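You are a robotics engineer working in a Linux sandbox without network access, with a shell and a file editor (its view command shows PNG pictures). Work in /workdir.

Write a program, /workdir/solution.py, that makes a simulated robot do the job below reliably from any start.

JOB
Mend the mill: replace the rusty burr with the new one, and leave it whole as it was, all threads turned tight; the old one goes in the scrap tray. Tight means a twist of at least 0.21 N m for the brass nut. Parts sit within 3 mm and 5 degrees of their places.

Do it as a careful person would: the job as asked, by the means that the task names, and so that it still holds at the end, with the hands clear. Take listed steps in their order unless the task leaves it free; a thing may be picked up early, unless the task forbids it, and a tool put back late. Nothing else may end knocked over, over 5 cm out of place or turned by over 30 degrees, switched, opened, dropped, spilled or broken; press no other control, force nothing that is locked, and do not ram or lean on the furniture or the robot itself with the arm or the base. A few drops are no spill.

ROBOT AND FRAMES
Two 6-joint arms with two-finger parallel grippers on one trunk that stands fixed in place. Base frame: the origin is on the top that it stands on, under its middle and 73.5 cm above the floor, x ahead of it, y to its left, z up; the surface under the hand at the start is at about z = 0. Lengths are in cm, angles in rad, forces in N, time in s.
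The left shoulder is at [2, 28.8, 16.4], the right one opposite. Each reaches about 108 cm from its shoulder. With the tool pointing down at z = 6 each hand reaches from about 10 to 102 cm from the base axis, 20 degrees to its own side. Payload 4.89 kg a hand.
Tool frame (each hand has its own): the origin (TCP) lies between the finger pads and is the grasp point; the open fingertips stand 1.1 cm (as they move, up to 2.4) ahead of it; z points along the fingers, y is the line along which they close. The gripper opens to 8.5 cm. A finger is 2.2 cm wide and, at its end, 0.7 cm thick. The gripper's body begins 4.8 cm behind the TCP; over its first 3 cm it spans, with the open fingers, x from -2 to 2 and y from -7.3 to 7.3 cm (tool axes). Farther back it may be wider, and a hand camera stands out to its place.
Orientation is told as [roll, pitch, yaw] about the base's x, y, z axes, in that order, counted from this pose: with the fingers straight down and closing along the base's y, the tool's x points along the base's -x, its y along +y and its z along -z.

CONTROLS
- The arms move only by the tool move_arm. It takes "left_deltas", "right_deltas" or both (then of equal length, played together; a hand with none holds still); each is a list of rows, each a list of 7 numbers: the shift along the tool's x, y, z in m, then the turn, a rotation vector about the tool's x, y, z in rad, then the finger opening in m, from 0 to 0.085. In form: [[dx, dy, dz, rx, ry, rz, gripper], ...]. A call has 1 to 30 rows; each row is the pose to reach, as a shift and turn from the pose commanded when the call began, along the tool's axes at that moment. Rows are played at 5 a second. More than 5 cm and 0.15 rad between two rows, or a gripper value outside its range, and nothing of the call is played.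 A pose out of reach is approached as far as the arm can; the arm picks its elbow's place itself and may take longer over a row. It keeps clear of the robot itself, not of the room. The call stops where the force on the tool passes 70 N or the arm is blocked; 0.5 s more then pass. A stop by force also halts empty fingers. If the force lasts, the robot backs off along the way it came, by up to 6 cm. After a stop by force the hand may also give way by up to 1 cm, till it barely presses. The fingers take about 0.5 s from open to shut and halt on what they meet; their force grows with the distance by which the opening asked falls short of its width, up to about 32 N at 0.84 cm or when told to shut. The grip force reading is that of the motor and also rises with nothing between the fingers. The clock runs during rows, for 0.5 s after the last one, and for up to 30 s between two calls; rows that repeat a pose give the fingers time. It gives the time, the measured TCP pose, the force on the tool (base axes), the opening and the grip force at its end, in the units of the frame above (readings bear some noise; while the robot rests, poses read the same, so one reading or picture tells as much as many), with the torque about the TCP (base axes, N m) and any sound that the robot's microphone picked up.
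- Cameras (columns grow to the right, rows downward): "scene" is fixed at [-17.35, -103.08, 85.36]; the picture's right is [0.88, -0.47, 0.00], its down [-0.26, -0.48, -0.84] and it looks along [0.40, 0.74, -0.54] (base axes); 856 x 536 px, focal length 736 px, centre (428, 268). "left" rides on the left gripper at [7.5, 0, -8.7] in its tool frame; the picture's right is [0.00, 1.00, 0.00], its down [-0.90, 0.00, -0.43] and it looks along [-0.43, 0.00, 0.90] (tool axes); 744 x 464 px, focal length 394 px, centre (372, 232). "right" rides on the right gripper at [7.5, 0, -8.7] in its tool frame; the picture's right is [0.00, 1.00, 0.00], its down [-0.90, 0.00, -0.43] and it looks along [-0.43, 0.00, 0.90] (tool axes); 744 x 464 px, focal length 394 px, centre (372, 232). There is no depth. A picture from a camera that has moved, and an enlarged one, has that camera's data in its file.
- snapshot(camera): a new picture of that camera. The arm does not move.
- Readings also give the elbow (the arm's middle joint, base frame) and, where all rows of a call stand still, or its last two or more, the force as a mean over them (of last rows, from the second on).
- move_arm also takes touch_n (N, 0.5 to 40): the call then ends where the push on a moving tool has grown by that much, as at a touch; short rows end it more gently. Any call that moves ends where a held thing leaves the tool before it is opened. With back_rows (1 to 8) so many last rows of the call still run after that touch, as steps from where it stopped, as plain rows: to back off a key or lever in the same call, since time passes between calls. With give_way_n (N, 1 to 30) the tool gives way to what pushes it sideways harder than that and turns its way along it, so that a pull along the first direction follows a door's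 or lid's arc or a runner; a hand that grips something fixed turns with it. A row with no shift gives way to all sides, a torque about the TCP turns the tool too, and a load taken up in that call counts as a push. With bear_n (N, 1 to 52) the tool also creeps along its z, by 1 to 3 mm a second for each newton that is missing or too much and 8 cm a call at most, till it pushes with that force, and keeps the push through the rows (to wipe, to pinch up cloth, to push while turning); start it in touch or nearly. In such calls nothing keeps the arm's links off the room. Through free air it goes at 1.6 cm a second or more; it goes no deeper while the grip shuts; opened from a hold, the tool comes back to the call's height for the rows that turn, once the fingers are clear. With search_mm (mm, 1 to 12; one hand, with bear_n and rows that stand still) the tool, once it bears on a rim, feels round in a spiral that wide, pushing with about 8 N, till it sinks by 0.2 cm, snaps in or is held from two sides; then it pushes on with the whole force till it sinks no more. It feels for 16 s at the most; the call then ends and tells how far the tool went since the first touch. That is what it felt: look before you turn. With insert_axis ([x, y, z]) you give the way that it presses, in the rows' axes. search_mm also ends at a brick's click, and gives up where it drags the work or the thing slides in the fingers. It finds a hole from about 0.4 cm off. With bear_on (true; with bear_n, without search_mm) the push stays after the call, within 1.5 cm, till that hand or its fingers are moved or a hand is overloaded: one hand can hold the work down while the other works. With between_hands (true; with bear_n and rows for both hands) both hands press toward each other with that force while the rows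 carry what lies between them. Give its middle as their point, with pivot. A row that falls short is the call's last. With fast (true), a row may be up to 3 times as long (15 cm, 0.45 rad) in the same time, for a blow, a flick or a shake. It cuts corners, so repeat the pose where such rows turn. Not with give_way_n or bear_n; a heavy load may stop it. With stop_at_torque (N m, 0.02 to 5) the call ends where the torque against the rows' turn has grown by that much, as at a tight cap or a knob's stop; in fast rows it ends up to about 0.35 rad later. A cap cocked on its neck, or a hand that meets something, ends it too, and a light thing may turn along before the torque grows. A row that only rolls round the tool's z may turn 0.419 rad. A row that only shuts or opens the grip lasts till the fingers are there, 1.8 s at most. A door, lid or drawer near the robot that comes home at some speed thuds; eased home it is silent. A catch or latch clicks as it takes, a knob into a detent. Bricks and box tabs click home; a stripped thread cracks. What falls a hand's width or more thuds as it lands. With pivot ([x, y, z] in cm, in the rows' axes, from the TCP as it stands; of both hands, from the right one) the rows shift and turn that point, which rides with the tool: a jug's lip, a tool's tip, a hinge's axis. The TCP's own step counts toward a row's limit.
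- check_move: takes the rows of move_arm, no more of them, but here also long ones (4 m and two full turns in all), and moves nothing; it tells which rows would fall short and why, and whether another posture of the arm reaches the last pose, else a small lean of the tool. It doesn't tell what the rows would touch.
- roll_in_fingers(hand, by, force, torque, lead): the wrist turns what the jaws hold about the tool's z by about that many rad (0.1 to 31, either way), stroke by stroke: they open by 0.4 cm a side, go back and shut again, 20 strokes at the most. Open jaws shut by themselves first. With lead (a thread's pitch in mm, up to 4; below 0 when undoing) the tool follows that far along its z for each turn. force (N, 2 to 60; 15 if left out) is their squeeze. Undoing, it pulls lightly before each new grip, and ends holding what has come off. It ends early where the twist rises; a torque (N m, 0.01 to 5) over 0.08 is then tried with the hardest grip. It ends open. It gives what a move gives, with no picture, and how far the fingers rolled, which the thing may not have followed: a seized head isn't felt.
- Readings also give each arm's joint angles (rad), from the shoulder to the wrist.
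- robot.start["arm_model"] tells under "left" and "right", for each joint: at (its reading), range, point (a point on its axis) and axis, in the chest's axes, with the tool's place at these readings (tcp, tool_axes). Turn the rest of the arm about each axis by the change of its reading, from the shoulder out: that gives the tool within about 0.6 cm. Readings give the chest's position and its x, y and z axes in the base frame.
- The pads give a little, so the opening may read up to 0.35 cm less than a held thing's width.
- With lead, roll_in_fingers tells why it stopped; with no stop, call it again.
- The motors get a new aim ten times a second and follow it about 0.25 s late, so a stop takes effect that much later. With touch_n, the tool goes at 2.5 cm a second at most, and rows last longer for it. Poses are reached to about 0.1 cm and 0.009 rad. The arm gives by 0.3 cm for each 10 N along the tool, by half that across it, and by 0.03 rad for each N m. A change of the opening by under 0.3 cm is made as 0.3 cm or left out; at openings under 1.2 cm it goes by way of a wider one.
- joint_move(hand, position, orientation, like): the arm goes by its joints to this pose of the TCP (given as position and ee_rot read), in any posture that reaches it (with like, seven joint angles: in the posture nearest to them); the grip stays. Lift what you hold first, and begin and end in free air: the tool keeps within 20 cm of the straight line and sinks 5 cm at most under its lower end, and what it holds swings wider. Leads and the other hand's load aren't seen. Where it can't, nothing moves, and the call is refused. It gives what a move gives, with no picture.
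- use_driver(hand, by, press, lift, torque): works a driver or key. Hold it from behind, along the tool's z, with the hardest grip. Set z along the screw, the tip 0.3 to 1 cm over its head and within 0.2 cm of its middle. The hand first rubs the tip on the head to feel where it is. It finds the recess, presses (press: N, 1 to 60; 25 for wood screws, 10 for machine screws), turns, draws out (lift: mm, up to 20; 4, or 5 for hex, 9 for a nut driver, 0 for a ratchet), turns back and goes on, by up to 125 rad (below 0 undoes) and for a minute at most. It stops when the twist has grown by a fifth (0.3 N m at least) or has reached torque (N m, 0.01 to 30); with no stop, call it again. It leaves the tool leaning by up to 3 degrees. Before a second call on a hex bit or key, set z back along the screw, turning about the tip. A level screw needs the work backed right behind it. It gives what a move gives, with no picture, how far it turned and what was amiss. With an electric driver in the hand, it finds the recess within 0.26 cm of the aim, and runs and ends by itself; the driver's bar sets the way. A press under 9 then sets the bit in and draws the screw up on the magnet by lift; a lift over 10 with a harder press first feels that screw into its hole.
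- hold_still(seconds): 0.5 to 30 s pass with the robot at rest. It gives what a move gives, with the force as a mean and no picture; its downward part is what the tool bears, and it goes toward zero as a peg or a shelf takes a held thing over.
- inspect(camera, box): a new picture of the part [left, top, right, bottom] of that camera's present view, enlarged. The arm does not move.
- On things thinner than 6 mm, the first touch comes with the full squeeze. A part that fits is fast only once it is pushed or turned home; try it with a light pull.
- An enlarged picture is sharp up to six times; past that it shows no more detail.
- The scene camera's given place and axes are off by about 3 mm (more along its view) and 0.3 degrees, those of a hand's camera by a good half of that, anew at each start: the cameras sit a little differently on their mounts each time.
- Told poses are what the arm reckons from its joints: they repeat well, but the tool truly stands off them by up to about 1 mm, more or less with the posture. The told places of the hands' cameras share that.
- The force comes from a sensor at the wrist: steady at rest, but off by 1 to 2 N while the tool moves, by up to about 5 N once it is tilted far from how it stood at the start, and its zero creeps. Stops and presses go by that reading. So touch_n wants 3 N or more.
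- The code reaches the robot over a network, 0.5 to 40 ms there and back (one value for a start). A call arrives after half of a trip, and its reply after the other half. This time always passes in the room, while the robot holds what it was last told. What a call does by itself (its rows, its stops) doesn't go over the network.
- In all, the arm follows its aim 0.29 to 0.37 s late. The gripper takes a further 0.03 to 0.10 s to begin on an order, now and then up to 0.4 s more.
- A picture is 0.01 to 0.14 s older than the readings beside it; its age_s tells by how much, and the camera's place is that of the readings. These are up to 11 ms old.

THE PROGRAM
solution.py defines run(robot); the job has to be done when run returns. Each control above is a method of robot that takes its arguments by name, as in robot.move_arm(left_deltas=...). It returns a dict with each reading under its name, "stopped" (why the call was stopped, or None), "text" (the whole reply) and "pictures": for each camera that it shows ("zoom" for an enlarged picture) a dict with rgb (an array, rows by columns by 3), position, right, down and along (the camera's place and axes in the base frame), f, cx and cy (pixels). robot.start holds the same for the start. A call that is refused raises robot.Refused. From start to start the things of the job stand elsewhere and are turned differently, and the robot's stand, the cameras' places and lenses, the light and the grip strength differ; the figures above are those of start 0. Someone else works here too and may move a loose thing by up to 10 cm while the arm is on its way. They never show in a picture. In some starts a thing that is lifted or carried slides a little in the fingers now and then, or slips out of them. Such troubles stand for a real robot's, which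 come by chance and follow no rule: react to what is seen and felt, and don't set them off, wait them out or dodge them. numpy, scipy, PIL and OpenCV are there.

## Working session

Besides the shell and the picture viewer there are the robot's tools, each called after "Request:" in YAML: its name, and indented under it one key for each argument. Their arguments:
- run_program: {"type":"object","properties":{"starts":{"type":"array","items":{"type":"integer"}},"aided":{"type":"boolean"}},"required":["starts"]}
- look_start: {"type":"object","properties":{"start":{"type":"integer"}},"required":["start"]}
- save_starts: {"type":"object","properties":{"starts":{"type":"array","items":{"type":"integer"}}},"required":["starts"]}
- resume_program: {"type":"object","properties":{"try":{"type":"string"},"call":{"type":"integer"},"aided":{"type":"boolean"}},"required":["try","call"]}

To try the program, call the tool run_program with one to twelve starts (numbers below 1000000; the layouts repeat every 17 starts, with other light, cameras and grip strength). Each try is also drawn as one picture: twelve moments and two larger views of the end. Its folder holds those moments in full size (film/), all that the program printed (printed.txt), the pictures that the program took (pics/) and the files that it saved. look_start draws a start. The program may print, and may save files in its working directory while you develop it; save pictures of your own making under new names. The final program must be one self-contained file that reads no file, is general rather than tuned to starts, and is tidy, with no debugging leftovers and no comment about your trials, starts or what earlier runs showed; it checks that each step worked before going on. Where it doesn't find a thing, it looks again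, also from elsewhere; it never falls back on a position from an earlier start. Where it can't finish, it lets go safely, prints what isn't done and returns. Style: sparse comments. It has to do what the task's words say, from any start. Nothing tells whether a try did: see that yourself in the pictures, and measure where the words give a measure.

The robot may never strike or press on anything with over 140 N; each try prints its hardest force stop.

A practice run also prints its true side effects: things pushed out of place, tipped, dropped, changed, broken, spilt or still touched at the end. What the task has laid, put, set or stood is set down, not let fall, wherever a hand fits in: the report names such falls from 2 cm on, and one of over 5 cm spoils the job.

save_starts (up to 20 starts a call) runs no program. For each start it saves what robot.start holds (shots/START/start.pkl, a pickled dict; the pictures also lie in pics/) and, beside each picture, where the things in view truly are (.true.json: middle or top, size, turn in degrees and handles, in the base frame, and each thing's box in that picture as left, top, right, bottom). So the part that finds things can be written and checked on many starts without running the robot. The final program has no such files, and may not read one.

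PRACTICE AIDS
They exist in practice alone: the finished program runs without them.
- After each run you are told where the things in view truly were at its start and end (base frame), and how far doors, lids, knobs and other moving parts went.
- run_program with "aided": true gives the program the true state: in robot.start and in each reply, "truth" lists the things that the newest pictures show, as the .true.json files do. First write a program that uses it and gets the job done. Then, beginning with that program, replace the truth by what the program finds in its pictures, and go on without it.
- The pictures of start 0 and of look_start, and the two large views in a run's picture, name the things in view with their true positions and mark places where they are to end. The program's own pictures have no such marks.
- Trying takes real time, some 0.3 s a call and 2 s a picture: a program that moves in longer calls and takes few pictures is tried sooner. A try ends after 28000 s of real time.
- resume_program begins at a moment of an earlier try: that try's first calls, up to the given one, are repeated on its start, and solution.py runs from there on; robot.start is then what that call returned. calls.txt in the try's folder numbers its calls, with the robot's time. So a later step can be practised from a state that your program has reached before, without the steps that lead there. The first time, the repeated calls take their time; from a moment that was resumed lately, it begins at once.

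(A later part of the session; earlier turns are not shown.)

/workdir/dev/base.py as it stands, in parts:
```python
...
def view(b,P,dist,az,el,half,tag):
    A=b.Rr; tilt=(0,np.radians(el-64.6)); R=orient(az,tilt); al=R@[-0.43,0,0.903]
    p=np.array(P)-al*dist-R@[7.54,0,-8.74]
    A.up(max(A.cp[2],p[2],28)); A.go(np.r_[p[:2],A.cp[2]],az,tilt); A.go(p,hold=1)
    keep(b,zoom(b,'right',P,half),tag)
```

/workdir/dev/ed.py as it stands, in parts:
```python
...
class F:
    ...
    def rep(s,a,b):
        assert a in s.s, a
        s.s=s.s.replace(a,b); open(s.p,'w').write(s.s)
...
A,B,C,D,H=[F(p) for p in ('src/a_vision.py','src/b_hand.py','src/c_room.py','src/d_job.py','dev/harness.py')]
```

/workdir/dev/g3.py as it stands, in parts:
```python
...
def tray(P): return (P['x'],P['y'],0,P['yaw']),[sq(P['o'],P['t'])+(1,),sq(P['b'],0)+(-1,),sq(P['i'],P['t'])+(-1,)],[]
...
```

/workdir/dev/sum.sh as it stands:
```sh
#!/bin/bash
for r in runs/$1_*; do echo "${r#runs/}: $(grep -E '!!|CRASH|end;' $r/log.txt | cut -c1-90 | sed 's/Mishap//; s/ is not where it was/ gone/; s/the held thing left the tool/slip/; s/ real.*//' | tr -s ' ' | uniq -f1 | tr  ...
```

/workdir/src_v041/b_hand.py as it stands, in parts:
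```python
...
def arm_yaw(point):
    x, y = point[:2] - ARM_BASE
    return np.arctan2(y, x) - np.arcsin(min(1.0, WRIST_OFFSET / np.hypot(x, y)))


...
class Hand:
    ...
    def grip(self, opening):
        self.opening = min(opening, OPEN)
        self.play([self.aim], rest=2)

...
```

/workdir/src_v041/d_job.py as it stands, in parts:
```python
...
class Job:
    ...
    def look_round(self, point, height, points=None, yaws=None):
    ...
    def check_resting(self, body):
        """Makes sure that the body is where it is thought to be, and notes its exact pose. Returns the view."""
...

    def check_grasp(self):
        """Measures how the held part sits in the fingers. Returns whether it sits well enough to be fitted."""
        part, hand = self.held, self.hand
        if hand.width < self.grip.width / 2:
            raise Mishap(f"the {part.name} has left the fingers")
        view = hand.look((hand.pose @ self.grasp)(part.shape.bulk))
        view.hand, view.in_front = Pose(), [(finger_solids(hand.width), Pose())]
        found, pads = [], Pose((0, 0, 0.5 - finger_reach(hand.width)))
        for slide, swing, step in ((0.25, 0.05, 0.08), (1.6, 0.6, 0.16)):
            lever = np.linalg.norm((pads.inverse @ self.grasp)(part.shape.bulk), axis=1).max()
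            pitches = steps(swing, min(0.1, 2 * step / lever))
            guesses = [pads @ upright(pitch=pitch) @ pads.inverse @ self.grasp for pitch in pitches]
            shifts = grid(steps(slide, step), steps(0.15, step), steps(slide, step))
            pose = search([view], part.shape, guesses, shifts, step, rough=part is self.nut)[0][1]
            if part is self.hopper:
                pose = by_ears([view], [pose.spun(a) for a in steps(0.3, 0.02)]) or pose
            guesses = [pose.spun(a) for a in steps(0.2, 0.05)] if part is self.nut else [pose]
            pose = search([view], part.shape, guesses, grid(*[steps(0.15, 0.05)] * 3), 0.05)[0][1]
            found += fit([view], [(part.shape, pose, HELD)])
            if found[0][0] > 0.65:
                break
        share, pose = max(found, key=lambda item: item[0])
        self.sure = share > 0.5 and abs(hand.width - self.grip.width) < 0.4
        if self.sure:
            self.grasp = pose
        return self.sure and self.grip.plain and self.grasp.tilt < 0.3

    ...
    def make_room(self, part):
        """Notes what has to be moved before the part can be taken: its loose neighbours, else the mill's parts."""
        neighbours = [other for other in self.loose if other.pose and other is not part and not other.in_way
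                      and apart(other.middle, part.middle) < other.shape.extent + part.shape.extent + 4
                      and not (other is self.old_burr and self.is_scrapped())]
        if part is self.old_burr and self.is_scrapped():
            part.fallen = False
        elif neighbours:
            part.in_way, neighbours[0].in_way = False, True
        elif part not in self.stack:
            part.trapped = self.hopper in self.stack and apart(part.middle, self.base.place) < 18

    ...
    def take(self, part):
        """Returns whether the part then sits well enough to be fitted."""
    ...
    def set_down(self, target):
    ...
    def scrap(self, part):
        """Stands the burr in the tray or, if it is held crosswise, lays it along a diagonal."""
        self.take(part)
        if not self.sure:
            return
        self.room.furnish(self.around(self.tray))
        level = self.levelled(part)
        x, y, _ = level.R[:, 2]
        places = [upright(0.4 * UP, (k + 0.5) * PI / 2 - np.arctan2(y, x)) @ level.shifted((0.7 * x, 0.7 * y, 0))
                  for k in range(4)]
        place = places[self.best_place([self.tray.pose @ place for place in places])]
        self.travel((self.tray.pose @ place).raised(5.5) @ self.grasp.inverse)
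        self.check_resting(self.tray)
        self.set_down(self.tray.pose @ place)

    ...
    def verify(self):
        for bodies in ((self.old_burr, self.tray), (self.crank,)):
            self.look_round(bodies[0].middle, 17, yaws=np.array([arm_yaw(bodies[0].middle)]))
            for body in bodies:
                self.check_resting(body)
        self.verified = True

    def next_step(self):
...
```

```bash
cd /workdir && cat src/b_hand.py; cat dev/t22.py; cat dev/fb.py; cat dev/build.sh
```

```text
# ---------------------------------------------------------------- the arm

class Unfinished(Exception):
    """The job cannot go on."""


class Mishap(Exception):
    """A step failed and may be tried again."""


OPEN = 8.5
OUT_OF_REACH, SLIPPED, CONTACT = "a pose is out of reach", "the held thing left the tool", "the arm met something"
ARM_BASE, WRIST_OFFSET, WRIST_RANGE, WALL_X = np.array([6.0, -42.0]), 13.3, 2.8, 72


def from_state(state):
    return Pose(state[:3], Rotation.from_euler("xyz", state[3:]).as_matrix())


def arm_yaw(point):
    x, y = point[:2] - ARM_BASE
    return np.arctan2(y, x) - np.arcsin(min(1.0, WRIST_OFFSET / np.hypot(x, y)))


def is_roomy(point, margin=21):
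    """Whether it lies clear of the arm's own foot and of the wall behind the table."""
    return apart(point[:2], ARM_BASE) > margin and point[0] < WALL_X - 8


def elbow_room(points):
    """How far they are from where the arm would meet its own foot or the other arm."""
    return np.minimum(apart(points[..., :2], ARM_BASE) - 25, 0.6 * points[..., 0] - points[..., 1])


def to_state(pose):
    """Position, roll, pitch and the yaw that lies within the wrist's turn."""
    roll, pitch, yaw = Rotation.from_matrix(pose.R).as_euler("xyz")
    return np.r_[pose.p, roll, pitch, arm_yaw(pose.p) + wrap(yaw - arm_yaw(pose.p))]


def wrist_turn(pose):
    return abs(to_state(pose)[5] - arm_yaw(pose.p))


def between(start, goal, pace, turn_pace=0.13):
    change = goal - start
    angle = np.linalg.norm(change[3:5]) + abs(change[5])
    count = max(1, int(np.ceil(max(np.linalg.norm(change[:3]) / pace, angle / turn_pace))))
    return np.linspace(start, goal, count + 1)[1:]


def as_rows(start, states, opening):
    rows, previous = [], np.zeros(3)
    for state in states:
        move = from_state(start).inverse @ from_state(state)
        rotvec = Rotation.from_matrix(move.R).as_rotvec()
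        previous = min(rotvec, rotvec - 2 * PI * unit(rotvec), key=lambda v: np.linalg.norm(v - previous))
        rows.append(np.r_[TOOL_AXES @ move.p / 100, TOOL_AXES @ previous, opening / 100].tolist())
    return rows


class Hand:
    """The right hand. Rows count from the pose last commanded, which is kept in `aim`."""

    def __init__(self, robot):
        self.robot, self.reading = robot, dict(robot.start)
        self.mount_error, self.bias, self.tint = np.zeros(6), np.zeros(6), np.ones(3)
        self.opening = min(self.width, OPEN)
        self.tint = self.take_in(robot.start["pictures"]["right"]).table_tint()
        self.aim = self.state

    def call(self, control, **arguments):
        reply = getattr(self.robot, control)(**arguments)
        self.reading.update(reply)
        return reply

    @property
    def state(self):
        state = np.r_[self.reading["right_position"], self.reading["right_ee_rot"]] + self.bias
        joints = self.reading["right_joint angles"]
        state[5] = joints[0] - joints[-1] + wrap(state[5] - joints[0] + joints[-1])
        return state

    @property
    def pose(self):
        return from_state(self.state)

    @property
    def width(self):
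        return self.reading["right_gripper_width"]

    def take_in(self, picture):
        axes = np.transpose([picture["right"], picture["down"], picture["along"]])
        pose = Pose(picture["position"], Rotation.from_matrix(axes).as_matrix()) @ CAMERA.inverse
        difference = to_state(pose) - self.state
        self.bias += np.r_[difference[:3], wrap(difference[3:])]
        return View(picture, pose, self.width, self.mount_error, self.tint)

    def look(self, points=None):
        """A picture, enlarged round the points if any are given."""
        if points is not None:
            seen = (self.pose @ CAMERA).inverse(points)
            size = np.array([WIDTH, HEIGHT])
            pixels = size / 2 + FOCAL * seen[:, :2] / np.maximum(seen[:, 2:], 1)
            share = max(((np.ptp(pixels, axis=0) + 30) / size).max(), 1 / 4)
            if share < 0.8:
                corner = np.clip((pixels.min(0) + pixels.max(0) - share * size) / 2, 0, (1 - share) * size)
                box = np.r_[corner, corner + share * size].round().astype(int).tolist()
                return self.take_in(self.call("inspect", camera="right", box=box)["pictures"]["zoom"])
        return self.take_in(self.call("snapshot", camera="right")["pictures"]["right"])

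    def play(self, states, rest=0, **options):
        """Plays the states as rows. Returns why that ended early, or None."""
        for first in range(0, len(states), 24):
            part = list(states[first:first + 24])
            part += part[-1:] * rest * (first + 24 >= len(states))
            reply = self.call("move_arm", right_deltas=as_rows(self.aim, part, self.opening), **options)
            short = "out of reach" in reply["text"] and np.abs((self.state - part[-1]) * (1, 1, 1, 9, 9, 9)).max() > 0.5
            ended, way = OUT_OF_REACH if short else None, part[-1] - self.aim
            if reply["stopped"]:
                ended = SLIPPED if "left the tool" in reply["stopped"] else CONTACT
            if not ended:
                self.aim = part[-1]
            elif "touch_n" in options and "on the row" in reply["text"] and way[:3].any():
                self.aim = self.aim + way * ((self.state - self.aim)[:3] @ way[:3]) / (way[:3] @ way[:3])
            else:
                self.aim = self.state
            if ended:
                return ended

    def go(self, *poses, pace=3.0, rest=1):
        """Through free air by straight legs. The aim is then drawn toward where the hand came to stand."""
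        states = [self.aim]
        for pose in poses:
            if len(poses) == 1 or np.abs(to_state(pose) - states[-1]).max() > 0.02:
                states += list(between(states[-1], to_state(pose), pace))
        ended = self.play(states[1:], rest)
        if ended:
            raise Mishap(ended)
        self.aim += 0.4 * (self.state - self.aim)

    def align(self, pose, tolerance=0.05):
        """Goes there, and corrects until the hand stands that close sideways."""
        self.go(pose, pace=2.0)
        for _ in range(5):
            miss = to_state(pose) - self.state
            if np.linalg.norm(miss[:2]) < tolerance:
                return
            self.go(from_state(self.aim + 0.8 * miss))

    def feel(self, shift, push=4.0, pace=0.3):
        """A slow, straight move. Returns whether a touch ended it."""
        ended = self.play(between(self.aim, self.aim + np.r_[shift, 0, 0, 0], pace), touch_n=push)
        if ended in (SLIPPED, OUT_OF_REACH):
            raise Mishap(ended)
        return bool(ended)

    def descend(self, z, push=4.0):
        return self.feel((z - self.aim[2]) * UP, push)

    def spin(self, yaw, pace=0.4, **options):
        """Rolls about the tool's own axis to that yaw. Returns whether it was stopped."""
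        by = yaw - self.aim[5]
        angles = np.linspace(0, by, int(abs(by) / pace) + 2)[1:]
        rows = [[0, 0, 0, 0, 0, -angle, self.opening / 100] for angle in angles.tolist()]
        stopped = self.call("move_arm", right_deltas=rows, **options)["stopped"]
        self.aim = to_state(from_state(self.aim).spun(self.state[5] - self.aim[5] if stopped else by))
        return bool(stopped)

    def twist(self):
        """The torque about the vertical, as a mean of several readings."""
        return np.mean([self.call("hold_still", seconds=0.5)["right_torque"][2] for _ in range(4)])

    def grip(self, opening):
        self.opening = min(opening, OPEN)
        self.play([self.aim], rest=2)

    def reaches(self, *poses):
        if not all(is_roomy(pose.backed(18.5).p) for pose in poses):
            return False
        states = [self.aim]
        for pose in poses:
            states += list(between(states[-1], to_state(pose), 20.0, 1.0))
        rows = as_rows(self.aim, states[1:], self.opening)
        try:
            return "fall short" not in self.robot.check_move(right_deltas=rows)["text"]
        except self.robot.Refused:
            return False


def park_left(robot):
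    start = np.r_[robot.start["left_position"], robot.start["left_ee_rot"]]
    states = between(start, np.array([45, 63, 52, 0, 0, 0.5]), 4.0)
    for first in range(0, len(states), 30):
        robot.move_arm(left_deltas=as_rows(start, states[first:first + 30], OPEN))
        start = states[first:first + 30][-1]

exec(open('dev/fb.py').read())
j,b,V,d=load('runs/%s.pkl'%sys.argv[1]); o=j.around(b)
sh,p=refine(V,b,Pose(*d['guess']),o); print(sh,p.p,np.degrees(p.tilt),p(b.shape.bulk)[:,2].min(),colour_share(V,b,p,o),search(V,b.shape,[p],NO_SHIFT,.1,o,balance=1.)[0][0])
print(locate(V,b,Pose(*d['guess']),o,True)[0])
import pickle,json,time,sys,glob
exec(open('/workdir/solution.py').read().split('# ================= dev')[0])
H=open('/workdir/dev/harness.py').read(); exec(H[H.index('def overlay'):H.index('_TRUE={}')])
Hand.__init__=lambda h,r:None
def load(f):
    d=pickle.load(open(f,'rb')); j=Job(None); P=lambda p:p and Pose(*p)
    by={b.name:b for b in j.bodies}
    for n,p in d['bodies'].items():
        if n in by: by[n].pose=P(p)
    for n,y in d['seat_yaw'].items():
        if n in by: by[n].seat_yaw=y
    j.stack=[by[n] for n in d['stack']]; b=by[d['name']]; b.last_seen=P(d['last']); b.pose=None
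    V=[View(v,Pose(v['p'],v['R']),v['w'],v['err']) for v in d['views']]
    return j,b,V,d
#!/bin/bash
# usage: build.sh [extra files]; the harness sends its log to log.txt
cd /workdir; cat src/a_vision.py src/b_hand.py src/c_room.py src/d_job.py "$@" > solution.py; python3 -m py_compile solution.py
```

```bash
cd /workdir && cat dev/harness.py; ls runs/042_start135 | head -50; dev/sum.sh 042_start135 | tail -40
```

```text
# ================= dev harness
import time as _time, pickle as _pickle, traceback as _tb, os as _os
exec_draw=1
def overlay(view, bodies, others=(), size=(595,371), text=''):
    im=np.clip(view.rgb,0,255).astype(np.uint8).copy()
    for shape,pose in bodies:
        pts,n=view.outline(shape,pose,list(others)+[(s.solids,p) for s,p in bodies if p is not pose])
        if not len(pts): continue
        px=view.project(pose(pts)); sc=view.scale(pose(shape.middle)); off=view.edge_offsets(px,n,max(2.5,.04*sc))
        good=np.abs(np.nan_to_num(off,nan=99))<2*np.hypot(.6,.015*sc)
        for q,g in zip(px,good): cv2.circle(im,(int(round(q[0]*8)),int(round(q[1]*8))),14 if sc>20 else 7,(0,255,0) if g else (255,0,255),-1,cv2.LINE_AA,3)
    im=cv2.resize(im,size,interpolation=cv2.INTER_AREA)
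    cv2.putText(im,text,(3,14),cv2.FONT_HERSHEY_SIMPLEX,.45,(255,255,0),1,cv2.LINE_AA)
    return im
def sheet(ims,path,cols=3):
    ims=list(ims)
    while len(ims)%cols: ims.append(ims[0]*0)
    cv2.imwrite(path,np.vstack([np.hstack(ims[i:i+cols]) for i in range(0,len(ims),cols)])[...,::-1])
_TRUE={}; _IMS=[]; _N=[0]; _J=[None]; _DEPTH=[0]
_NAMES={'mill':'mill base','hopper':'mill hopper','crank':'mill crank'}
def _f(v,n=2): return '['+' '.join('%.*f'%(n,x) for x in v)+']'
_LOG=open('log.txt','w',buffering=1)
def _log(*a): print('%4d'%_N[0],' '*_DEPTH[0],*a,file=_LOG)
class _Robot:
    def __init__(s,r): s._r=r; s.start=r.start; s.Refused=r.Refused
    def __getattr__(s,n):
        def call(**kw):
            o=getattr(s._r,n)(**kw); _N[0]+=1
            if o.get('truth'):
                _TRUE.clear(); _TRUE.update({t['name']:t for t in o['truth']})
            snd=[l for l in o['text'].split('\n') if any(w in l for w in ('sound','heard','microphone','out of reach'))]
            if n=='roll_in_fingers' or 'search_mm' in kw or 'bear_n' in kw:
                _log(n,{k:v for k,v in kw.items() if 'delt' not in k},' | '.join(l for l in o['text'].split('\n') if not any(x in l for x in ('chest','elbow','joint','left_'))).replace('right_',''))
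            elif n=='check_move':
                if 'fall short' in o['text']: _log('check',len(kw['right_deltas']),o['text'][27:200])
            elif 'torque grew' in (o.get('stopped') or ''): _log('torque stop',o['right_torque'])
            elif o.get('stopped') or snd:
                _log('stop:',(o.get('stopped') or '')[:90].replace('the force on the tool changed by as much as was asked','TOUCH'),snd or '',o.get('right_position'),'F',o.get('right_contact_force'),'w',o.get('right_gripper_width'))
            return o
        return call
def _truth(name):
    t=_TRUE.get(_NAMES.get(name,name))
    return 'TRUE %s y%s t%s z%s'%(t['centre'][:2],t['yaw'],t['tilt'],t['foot_top_z'][0]) if t else ''
_fit=fit
_FITS=[]
def fit(views,items,others=(),*a,**k):
    r=_fit(views,items,others,*a,**k); _FITS.append((views,items,[(o.shape.solids,o.pose) for o in others],r)); del _FITS[:-40]; return r
def _show(name,hand=None,pick=-1):
    views,items,others,r=_FITS[pick]
    q,p=r[0]; w=hand@p if hand else p
    _log('%s q%.2f %s y%.1f t%.1f'%(name,q,_f(w(items[0][0].middle) if w.tilt>.2 else w.p),np.degrees(w.yaw),np.degrees(w.tilt)),('grasp %s rpy%s'%(_f(p.p),_f(Rotation.from_matrix(p.R).as_euler('xyz',degrees=True),1)) if hand else ''),_truth(name),'#%d'%len(_IMS))
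    _IMS.append(overlay(views[-1],[(it[0],x[1]) for it,x in zip(items,r)],others,(446,278),'#%d %s %.2f'%(len(_IMS),name,q)))
def _wrap(cls,name,before=None,after=None,always=False):
    if not hasattr(cls,name): return
    f=getattr(cls,name)
    def g(self,*a,**k):
        if before: before(self,*a,**k)
        if always: _FITS.clear()
        try: r=f(self,*a,**k)
        except Exception as e:
            if always and _FITS and not getattr(e,'_seen',0):
                try: after(self,None,*a,**k)
                except Exception: pass
            if not getattr(e,'_seen',0): _log('!!',name,type(e).__name__,e); e._seen=1
            raise
        if after: after(self,r,*a,**k)
        return r
    setattr(cls,name,g)
def _head(name): return lambda j,*a,**k:_log('==',name,*[getattr(x,'name','') for x in a],'t=%.0f'%j.hand.reading['time'],'try %d'%j.tries if j.tries>1 else '')
for _n in ('survey','calibrate','take','lay_aside','scrap','mount','tighten','recover','find','verify','withdraw'): _wrap(Job,_n,_head(_n))
def _best(): return int(np.argmax([f[3][0][0] for f in _FITS]))
_wrap(Job,'check_mill',after=lambda j,r,*a,**k:_show('mill',None,_best()),always=True)
_wrap(Job,'check_resting',after=lambda j,r,b,**k:_show(b.name),always=True)
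def _best(): return int(np.argmax([f[3][0][0] for f in _FITS]))
_wrap(Job,'check_grasp',after=lambda j,r,**k:_show(j.held.name,j.hand.pose,_best()),always=True)
def _plain(v): return dict(rgb=v.rgb.clip(0,255).astype(np.uint8),f=v.f,cx=v.centre[0]+.5,cy=v.centre[1]+.5,p=v.hand.p,R=v.hand.R,w=v.opening,err=v.mount_error.copy())
_vi=View.__init__
def _vinit(v,picture,hand,opening,e,*t): _vi(v,picture,hand,opening,e,*t); v.opening=opening
View.__init__=_vinit
_LAST=[None]
def _lr(j,r,*a,**k): _LAST[0]=r
_wrap(Job,'look_round',after=_lr)
def _dump(j,kind,views,body,**more):
    P=lambda p:p and (p.p,p.R)
    _pickle.dump(dict(views=[_plain(v) for v in views],name=body.name,last=P(body.last_seen),bodies={b.name:P(b.pose) for b in j.bodies},stack=[b.name for b in j.stack],seat_yaw={b.name:b.seat_yaw for b in j.bodies[2:]},truth=_TRUE.get(_NAMES.get(body.name,body.name)),**more),open('%s_%d.pkl'%(kind,_N[0]),'wb'))
_wrap(Job,'guesses',before=lambda j,views,b:_dump(j,'wide',views,b))
def _cf(j,r,b,g):
    _log('guess',_f(g(b.shape.middle),1),'t%.0f'%np.degrees(g.tilt),'->','ok' if r else 'no','cpu %.0f'%_time.process_time())
    _dump(j,'close',_LAST[0],b,guess=(g.p,g.R))
    if _FITS: _show(b.name,None,_best() if not r else next((i for i,f in enumerate(_FITS) if f[3][0][1] is r),-1))
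_wrap(Job,'confirm',after=_cf,always=True)
_wrap(Job,'choose_grip',after=lambda j,g,b:g.plain or _log('spare grip',_f(g.pose.p),'w',g.width,'tilt in part %.0f world %.0f'%(np.degrees(g.pose.tilt),np.degrees((b.pose@g.pose).tilt)),'rest %.1f t%.0f z%.1f'%(b.best_rest(g)[0],np.degrees(b.best_rest(g)[1].tilt),b.best_rest(g)[1](b.shape.fine)[:,2].min())))
_wrap(Job,'calibrate',after=lambda j,r:_log('mount',_f(j.hand.mount_error[:3],3),_f(j.hand.mount_error[3:]*1e3,1),_f([x[0] for x in [f for f in _FITS if len(f[3])>1][-1][3]]),_f(j.base.pose.p),'yaw %.1f crank %.1f'%(np.degrees(j.base.pose.yaw),np.degrees(j.crank.pose.yaw)),_truth('mill')))
_wrap(Hand,'align',after=lambda h,r,p,*a:_log('align miss mm',_f((h.state-to_state(p))[:3]*10,1),'mrad',_f((h.state-to_state(p))[3:]*1e3,0)))
_wrap(Hand,'grip',after=lambda h,r,o:o==0 and _log('grip w',h.width,'F',h.reading['right_contact_force']))
_wrap(Hand,'twist',after=lambda h,r:_log('twist %.3f yaw %.3f'%(r,h.state[5]),h.reading['right_position'],'F',h.reading['right_contact_force'],'w',h.width,'g',h.reading['right_grasp_force'],'rise %.2f'%_J[0].nut.rise,(h.call('inspect',camera='right',box=[300,200,444,290]) and _truth('brass nut')) if _TRUE else ''))
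for _n in ('set_down','approach','lift','travel','unscrew','pinch','best_place','work'): _wrap(Job,_n)
_wk=Job.work
def _work(j):
    try: return _wk(j)
    except Unfinished: raise
    except Exception: _log('CRASH',_tb.format_exc()[-900:].replace('\n',' / ')); raise
Job.work=_work
_ns=Job.next_step
def _next(j):
    r,hr=j.robot,j.hand.robot; j.robot=j.hand.robot=None
    rd=j.hand.reading; j.hand.reading={k:v for k,v in rd.items() if k.startswith(('right_','time'))}
    import io
    class Pk(_pickle.Pickler):
        def persistent_id(s,o):
            for n in ('BASE','BURR','HOPPER','CRANK','SPACER','NUT','TRAY'):
                if o is globals()[n]: return n
            if isinstance(o,type) and globals().get(o.__name__) is o: return o.__name__
    try:
        d=j.room and j.room.distance
        if j.room: j.room.distance=None
        with open('state_%d.pk'%_N[0],'wb') as f: Pk(f).dump(j.__dict__)
    except Exception as e: _log('nopickle',e)
    if j.room: j.room.distance=d
    j.robot,j.hand.robot,j.hand.reading=r,hr,rd
    return _ns(j)
Job.next_step=_next
BREAKAWAY=False
def _breakaway(j,n=9):
    h=j.hand; j.regrip_nut(h.aim[5]-0.3 if h.aim[5]>1.5 else h.aim[5])
    _log('BREAKAWAY')
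    for k in range(n): h.twist(); h.spin(h.aim[5]+0.07)
    h.twist()
if BREAKAWAY:
    _ve=Job.verify
    def _ve2(j): _ve(j); j.approach(j.nut); _breakaway(j)
    Job.verify=_ve2
INJECT=0.2
_tv=Job.travel
_RNG=[None]; _DROPS=[0]
def _travel(j,goal):
    if _RNG[0] is None: _RNG[0]=np.random.default_rng(int(j.robot.start['pictures']['right']['rgb'].sum())%100000)
    g=_RNG[0]; h=j.hand
    if not(j.held and j.sure and j.grip.plain and _DROPS[0]<MAXDROPS and g.random()<INJECT and apart(goal.p,h.aim[:3])>8): return _tv(j,goal)
    _DROPS[0]+=1
    pl=h.play
    def play(states,rest=0,**o):
        k=int(g.integers(2,len(states)+1)); n=min(k,24)
        h.play=pl
        if k>n: pl(states[:k-n])
        part=list(states[k-n:k])+list(states[k:k+3])
        rows=as_rows(h.aim,part,h.opening)
        for r in rows[n-1:]: r[6]=min(j.grip.width+1.2,8.5)/100
        o=h.call('move_arm',right_deltas=rows); h.aim=part[-1] if not o['stopped'] else h.state
        _log('INJECTED drop of',j.held.name,'at',_f(states[k-1][:3],1))
        h.grip(0)
        return 'the held thing left the tool'
    h.play=play
    try: return _tv(j,goal)
    finally: h.__dict__.pop('play',None)
Job.travel=_travel
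MAXDROPS=2
LIMIT=170
_init=Job.__init__
def _i(j,r):
    _J[0]=j
    if r.start['time']<5: return _init(j,r)
    import glob
    class Un(_pickle.Unpickler):
        def persistent_load(s,n): return globals()[n]
    t=r.start['time']; best=None
    for f in glob.glob('/workdir/runs/*/calls.txt'):
        for l in open(f):
            w=l.split()
            if len(w)>2 and w[0].isdigit() and abs(float(w[1])-t)<.25 and _os.path.exists(f[:-9]+'state_%s.pk'%w[0]):
                try: d=Un(open(f[:-9]+'state_%s.pk'%w[0],'rb')).load()
                except Exception: continue
                e=np.abs(np.subtract(d['hand'].reading['right_position'],r.start['right_position'])).max()
                if best is None or e<best[0]: best=e,f,int(w[0]),d
    e,f,n,d=best; _N[0]=n+1; _log('RESUMED',f,n,e)
    r.start['pictures']=r._r.snapshot(camera='right')['pictures']; _init(j,r)
    by={b.name:b for b in j.bodies}
    for b in d['bodies']:
        for k in ('pose','last_seen','seat_yaw','rise','trapped','fallen','in_way'):
            if hasattr(b,k): setattr(by[b.name],k,getattr(b,k))
    j.stack=[by[b.name] for b in d['stack']]; j.held=d['held'] and by[d['held'].name]
    for k in ('grip','grasp','room','sure','calibrated','tight','verified'): setattr(j,k,d[k])
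    j.room.furnish(j.around())
    j.hand.aim,j.hand.opening=d['hand'].aim,d['hand'].opening; j.hand.mount_error[:]=d['hand'].mount_error; j.hand.tint=getattr(d['hand'],'tint',j.hand.tint)
    globals()['park_left']=lambda r:None
    ns=Job.next_step
    def limited(j):
        if _N[0]>n+LIMIT and not j.held: raise Unfinished('LIMIT')
        return ns(j)
    Job.next_step=limited
Job.__init__=_i
_run=run
def run(robot):
    t=_time.time()
    try: _run(_Robot(robot))
    except Exception: _log('CRASH',_tb.format_exc()[-900:].replace('\n',' / '))
    j=_J[0]
    _log('end; tight %s t=%.0f real %.0f s, cpu %.0f s'%(j.tight,j.hand.reading['time'],_time.time()-t,_time.process_time()))
    for k in range(0,len(_IMS),16): sheet(_IMS[k:k+16],'fits%d.jpg'%(k//16),4)
calls.txt
close_178.pkl
close_210.pkl
close_219.pkl
close_235.pkl
close_244.pkl
close_253.pkl
close_268.pkl
film
film.png
fits0.jpg
fits1.jpg
fits2.jpg
log.txt
pics
printed.txt
solution.py
state_1.pk
state_100.pk
state_108.pk
state_117.pk
state_125.pk
state_135.pk
state_143.pk
state_160.pk
state_178.pk
state_19.pk
state_192.pk
state_7.pk
state_83.pk
state_91.pk
wide_169.pkl
wide_201.pkl
wide_226.pkl
wide_259.pkl
042_start135_*:   n=grep: runs/042_start135_*/log.txt: No such file or directory
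grep: runs/042_start135_*/log.txt: No such file or directory
grep: runs/042_start135_*/log.txt: No such file or directory
```

```bash
cd /workdir && python3 dev/t22.py 042_start135/close_235; python3 dev/t22.py 042_start135/close_268; cat dev/show.py
```

```text
0.19607843137254902 [ 19.32185497 -13.24488942   1.63966712] 12.391681478134895 -0.16197083900652753 0.4444444444444444 0.07196845144216879
0.14449529786625512
0.2 [ 18.28898656 -15.06302821   3.06332296] 18.730165051977707 0.4476997288494613 0.4864864864864865 0.09260960531728367
0.14630480265864185
import sys,pickle,cv2,numpy as np
ims=[]
for f in sys.argv[2:]:
    d=pickle.load(open('runs/%s.pkl'%f,'rb'))
    for v in d['views'][:3]: ims.append(cv2.resize(v['rgb'],(558,348),interpolation=cv2.INTER_AREA))
    while len(ims)%3: ims.append(ims[0]*0)
cv2.imwrite(sys.argv[1],np.vstack([np.hstack(ims[i:i+3]) for i in range(0,len(ims),3)])[...,::-1])
```

```bash
cd /workdir && tail -60 runs/042_start135/log.txt | cut -c1-220; python3 dev/show.py /tmp/s.jpg 042_start135/close_210 042_start135/close_235 042_start135/close_268; cat dev/tiles.py
```

```text
 115  grip w 1.61 F [0.8, -0.2, 0.2]
 117  crank q0.85 [33.03 8.72 23.78] y-112.1 t4.7 grasp [4.10 0.01 -2.41] rpy[0.1 4.6 179.7] TRUE [31.3, 4.2] y-112.0 t5 z22.8 #12
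 117  == lay_aside crank t=201 
 120  crank q0.88 [49.82 -5.54 2.06] y-111.9 t0.4 grasp [4.12 0.02 -2.43] rpy[0.2 4.9 179.8] TRUE [48.2, -10.0] y-112.0 t0 z2.0 #13
 122  stop: stopped in row 7 (right hand): TOUCH; the   [48.49, -9.21, 2.74] F [-1.2, -0.8, 3.2] w 1.61
 125  crank q0.87 [49.80 -5.57 -0.00] y-111.8 t0.0  TRUE [48.2, -10.0] y-112.0 t0 z0.0 #14
 125  == take hopper t=212 
 128  mill q0.90 [33.10 8.68 0.01] y-112.2 t0.0  TRUE [33.2, 8.7] y-112.0 t0 z0.0 #15
 129  hopper q0.92 [33.11 8.68 8.50] y-110.5 t0.0  TRUE [33.2, 8.7] y-112.0 t0 z8.5 #16
 130  align miss mm [0.3 0.4 0.3] mrad [2 0 -1]
 133  grip w 0.55 F [-1.6, 0.0, 0.6]
 135  hopper q0.86 [33.04 8.67 23.63] y-111.8 t0.9 grasp [-0.04 -5.23 -8.42] rpy[-0.8 -0.1 178.9] TRUE [33.2, 8.6] y-112.0 t1 z23.5 #17
 135  == lay_aside hopper t=232 
 138  hopper q0.86 [43.97 -26.00 2.06] y-112.2 t0.1 grasp [-0.04 -5.21 -8.45] rpy[-1.0 -0.1 178.8] TRUE [44.1, -26.0] y-112.0 t0 z2.0 #18
 140  stop: stopped in row 6 (right hand): TOUCH; the   [39.07, -24.09, 8.37] F [-0.2, -0.2, -2.9] w 0.55
 143  hopper q0.88 [44.02 -25.99 0.00] y-111.7 t0.0  TRUE [44.1, -26.0] y-111.0 t0 z0.0 #19
 143  == scrap rusty burr t=243 
 143  == take rusty burr t=243 
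 146  mill q0.86 [33.13 8.70 0.00] y-112.2 t0.0  TRUE [33.2, 8.7] y-112.0 t0 z0.0 #20
 147  rusty burr q0.74 [33.13 8.71 8.50] y-113.3 t0.0  TRUE [33.2, 8.7] y-112.0 t0 z8.5 #21
 148  align miss mm [0.5 0.1 -0.2] mrad [-1 2 -0]
 151  grip w 2.93 F [-1.4, 0.1, 0.8]
 153  rusty burr q0.67 [33.07 8.68 23.69] y-113.8 t0.4 grasp [-0.01 0.02 -8.26] rpy[0.1 0.5 179.5] TRUE [33.2, 8.7] y-113.0 t0 z23.6 #22
 155  INJECTED drop of rusty burr at [19.9 -9.8 14.2]
 156  grip w 0.0 F [0.0, 0.0, -0.1]
 156  !! travel Mishap the held thing left the tool
 156  == recover  t=267 
 160  == find rusty burr t=275 
 178  guess [24.7 0.3 3.0] t100 -> ok cpu 27
 178  rusty burr q0.73 [24.67 0.29 3.06] y-33.1 t88.2  TRUE [24.8, 0.3] y168.0 t88 z-0.8 #23
 178  == scrap rusty burr t=298 try 2
 178  == take rusty burr t=298 try 2
 179  spare grip [1.95 0.52 4.46] w 2.98 tilt in part 89 world 1 rest 0.1 t100 z-0.0
 181  rusty burr q0.75 [24.67 0.29 3.06] y-126.1 t88.2  TRUE [24.8, 0.3] y168.0 t88 z-0.8 #24
 182  align miss mm [0.2 0.1 0.2] mrad [-2 -2 -6]
 184  grip w 3.05 F [-0.4, 0.0, 0.0]
 186  rusty burr q0.66 [24.46 0.28 6.13] y-125.9 t89.1 grasp [-4.46 0.03 -1.91] rpy[91.5 -75.5 88.5] TRUE [24.6, 0.3] y168.0 t88 z2.2 #25
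 189  scrap tray q0.69 [17.94 -12.81 -0.00] y66.2 t0.0  TRUE [18.0, -12.9] y66.0 t0 z0.0 #26
 189  !! check_resting Mishap the scrap tray is not where it was
 189  == recover  t=320 try 2
 192  == find scrap tray t=326 
 210  guess [33.9 4.5 1.4] t0 -> no cpu 34
 210  scrap tray q0.06 [34.57 3.65 0.00] y131.7 t0.0  TRUE [18.0, -12.9] y66.0 t0 z0.0 #27
 219  guess [29.4 6.6 1.4] t0 -> no cpu 35
 219  scrap tray q0.07 [28.80 6.26 0.00] y110.6 t0.0  TRUE [18.0, -12.9] y66.0 t0 z0.0 #28
 235  guess [17.7 -13.0 1.4] t0 -> no cpu 36
 235  scrap tray q0.00 [18.34 -12.90 0.00] y64.3 t0.0  TRUE [18.0, -12.9] y66.0 t0 z0.0 #29
 244  guess [32.2 12.5 1.4] t0 -> no cpu 37
 244  scrap tray q0.11 [31.38 12.89 0.00] y101.0 t0.0  TRUE [18.0, -12.9] y66.0 t0 z0.0 #30
 253  guess [33.9 4.2 1.4] t0 -> no cpu 38
 253  scrap tray q0.09 [34.51 3.37 0.00] y132.9 t0.0  TRUE [18.0, -12.9] y66.0 t0 z0.0 #31
 268  guess [17.9 -12.5 1.4] t0 -> no cpu 39
 268  scrap tray q0.04 [18.56 -13.38 0.00] y130.3 t0.0  TRUE [18.0, -12.9] y66.0 t0 z0.0 #32
 268  !! find Unfinished the scrap tray cannot be found
 268  == withdraw t=434 
 268  == lay_aside rusty burr t=434 
 271  rusty burr q0.59 [32.15 -20.16 3.63] y-82.5 t123.4 grasp [-4.22 0.04 -0.53] rpy[150.4 -61.9 32.7] TRUE [32.2, -20.1] y114.0 t123 z-1.7 #33
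 273  stop: stopped in row 6 (right hand): TOUCH; the   [32.46, -20.83, 4.64] F [-0.5, -0.3, -4.9] w 2.93
 275  !! set_down Mishap the rusty burr is not where it was
 278  end; tight False t=459 real 720 s, cpu 40 s
import cv2,numpy as np,sys
def tile(run,n):
    im=cv2.imread('runs/%s/fits%d.jpg'%(run,n//16)); k=n%16; return im[(k//4)*278:(k//4+1)*278,(k%4)*446:(k%4+1)*446]
T=[]
for a in sys.argv[2:]:
    if '_' in a: run=a
    else: T.append(tile(run,int(a)))
while len(T)%4: T.append(T[0]*0)
cv2.imwrite(sys.argv[1],np.vstack([np.hstack(T[i:i+4]) for i in range(0,len(T),4)]))
```

View /tmp/s.jpg

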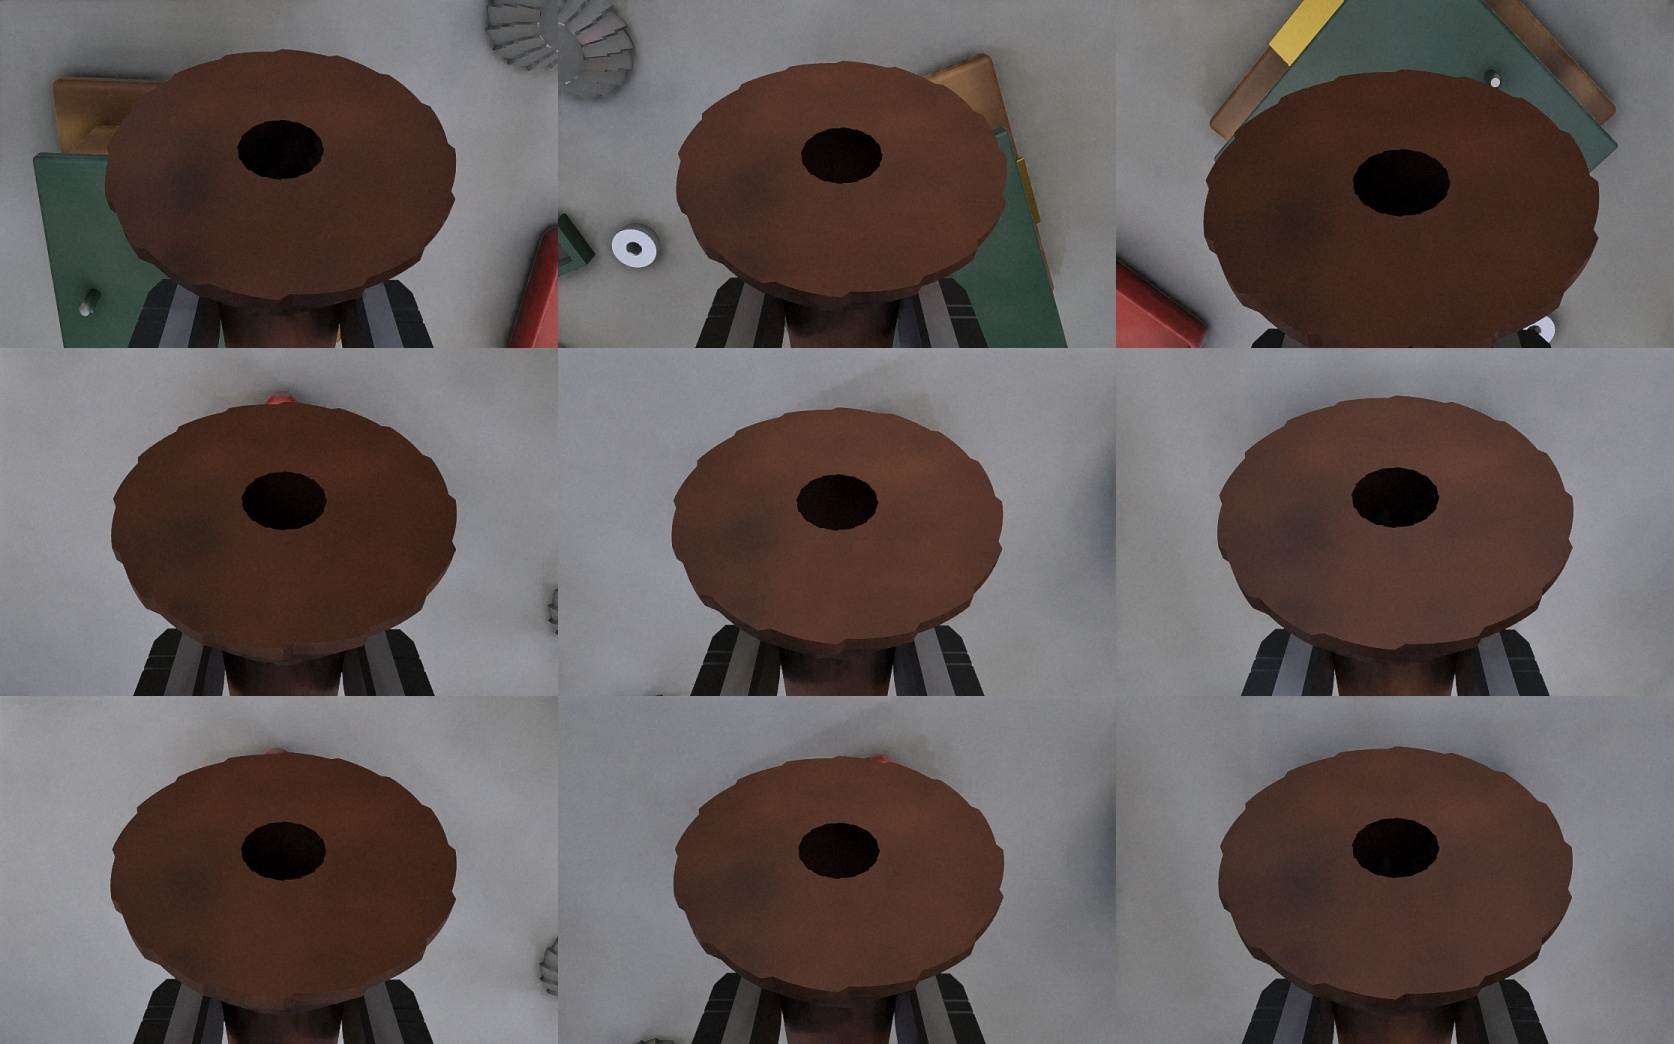

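```bash
cd /workdir && python3 dev/show.py /tmp/s.jpg 025_start29/close_340; grep -l "find scrap tray" runs/*/log.txt; grep -A8 "find scrap tray" runs/025_start29/log.txt | cut -c1-200
```

```text
runs/025_start29/log.txt
runs/028_start37/log.txt
runs/042_start135/log.txt
 322  == find scrap tray t=571 
 340  guess [50.6 -25.4 1.4] t0 -> ok cpu 150
 340  scrap tray q0.80 [50.62 -25.47 -0.00] y53.9 t0.0  TRUE [50.7, -25.4] y-36.0 t0 z0.0 #31
 340  == lay_aside rusty burr t=593 try 2
 343  rusty burr q0.70 [33.91 -18.00 2.05] y-65.3 t0.4 grasp [-0.02 -0.00 -8.16] rpy[-0.1 -0.3 0.1] TRUE [34.1, -18.0] y-155.0 t1 z1.9 #32
 345  stop: stopped in row 6 (right hand): TOUCH; the   [34.07, -17.99, 8.24] F [-0.3, 0.3, -3.2] w 3.08
 348  rusty burr q0.82 [34.01 -17.99 0.00] y-65.0 t0.0  TRUE [34.1, -18.0] y-155.0 t0 z0.0 #33
 348  == scrap rusty burr t=603 try 4
 348  == take rusty burr t=603 try 4
```

View /tmp/s.jpg

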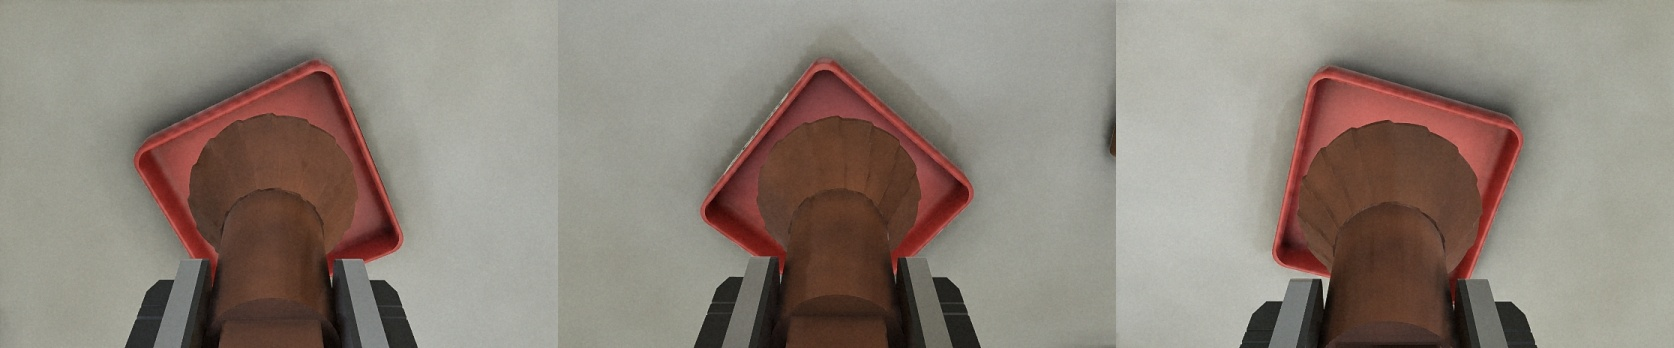

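```bash
cd /workdir && python3 - <<'E'
exec(open('dev/ed.py').read())
D.rep('''        """Stands the burr in the tray or, if it is held crosswise, lays it along a diagonal."""
        self.take(part)
''','''        """Stands the burr in the tray or lays it along a diagonal. Held crosswise, it may hide the tray from view."""
        if self.tries > 1:
            self.revisit(self.tray)
        self.take(part)
''')
D.rep('''        self.check_resting(self.tray)
        self.set_down(self.tray.pose @ place)''','''        if self.grip.plain:
            self.check_resting(self.tray)
        self.set_down(self.tray.pose @ place)''')
D.rep('''        for bodies in ((self.old_burr, self.tray), (self.crank,)):
            self.look_round(bodies[0].middle, 17, yaws=np.array([arm_yaw(bodies[0].middle)]))
            for body in bodies:
                self.check_resting(body)
        self.verified = True
''','''        self.revisit(self.old_burr, self.tray)
        self.revisit(self.crank)
        self.verified = True
''')
D.rep('''    def check_grasp(self):''','''    def revisit(self, *bodies):
        middle = bodies[0].middle
        self.look_round(middle, 17, yaws=np.array([arm_yaw(middle)]))
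        for body in bodies:
            self.check_resting(body)

    def check_grasp(self):''')
E
dev/build.sh dev/harness.py; awk 'length>120' src/*.py; cat dev/ed.py; sed -n 170,182p runs/042_start135/calls.txt | cut -c1-150
```

```text
import sys
class F:
    def __init__(s,p): s.p='/workdir/'+p; s.s=open(s.p).read()
    def rep(s,a,b):
        assert a in s.s, a
        s.s=s.s.replace(a,b); open(s.p,'w').write(s.s)
    def between(s,a,b,new):
        i=s.s.index(a); k=s.s.index(b,i); s.s=s.s[:i]+new+s.s[k:]; open(s.p,'w').write(s.s)
A,B,C,D,H=[F(p) for p in ('src/a_vision.py','src/b_hand.py','src/c_room.py','src/d_job.py','dev/harness.py')]
170 287.2 s check_move
171 289.6 s move_arm
172 289.6 s inspect
173 289.7 s check_move
174 293.7 s move_arm
175 293.7 s inspect
176 293.8 s check_move
177 297.8 s move_arm
178 297.8 s inspect
179 303.7 s check_move
180 308.4 s move_arm
181 308.4 s inspect
182 309.7 s move_arm
```

```bash
cd /workdir && python3 - <<'E'
exec(open('dev/ed.py').read())
D.rep('''        if self.tries > 1:
            self.revisit(self.tray)''','''        if part not in self.stack:
            self.revisit(self.tray)''')
H.rep('INJECT=0.2','INJECT=0')
H.rep('LIMIT=170','LIMIT=60')
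E
dev/build.sh dev/harness.py
```

```text
(no output)
```

Request:
resume_program:
  try: "042_start135"
  call: 178
  aided: true

```text
start 135: the program ran to its end; ended at 455 s after 75 calls; force stops 0; side effects: none; picture: runs/043_start135/film.png
truly, at the start (base frame, cm): mill base middle [33.2, 8.7, 10.3], turned -112.0 degrees; new burr middle [38.2, -11.6, 4.9], turned -48.0 degrees; mill hopper middle [33.2, 8.7, 12.2], turned -112.0 degrees; mill crank middle [31.4, 4.2, 18.9], turned -112.0 degrees; spacer middle [33.2, 8.7, 18.8], turned -112.0 degrees; brass nut middle [33.2, 8.7, 20.1], turned -112.0 degrees; rusty burr middle [33.2, 8.7, 13.4], turned -112.0 degrees; mill scrap top [18.1, -12.7, 0.4], turned 67.0 degrees
truly, at the end (base frame, cm): mill base middle [33.2, 8.7, 10.3], turned -112.0 degrees; new burr middle [33.2, 8.7, 13.4], turned -22.0 degrees; mill hopper middle [44.1, -26.0, 3.7], turned -111.0 degrees; mill crank middle [48.2, -10.0, 2.1], turned -112.0 degrees; spacer middle [46.2, -2.0, 0.5], turned -65.0 degrees; brass nut middle [46.1, 20.0, 0.9], turned -157.0 degrees; rusty burr middle [18.6, -12.5, 2.5], turned 77.0 degrees; mill scrap top [18.0, -12.9, 0.4], turned 66.0 degrees
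Not done (LIMIT): the hopper is not fitted; the crank is not fitted; the spacer is not fitted; the brass nut is not fitted; the nut is not tightened on the new burr
```

```bash
cd /workdir && python3 - <<'E'
exec(open('dev/ed.py').read())
H.rep('LIMIT=60','LIMIT=170')
E
cp -r src src_v043; dev/build.sh; wc solution.py; grep -n "harness\|_log\|open(\|pickle\|truth" solution.py; python3 -m pyflakes solution.py 2>&1 | head; md5sum solution.py
```

```text
 1792  9769 84865 solution.py
python3.13: No module named pyflakes
9c35b431ef64d5512e63256d51efb6e8  solution.py
```

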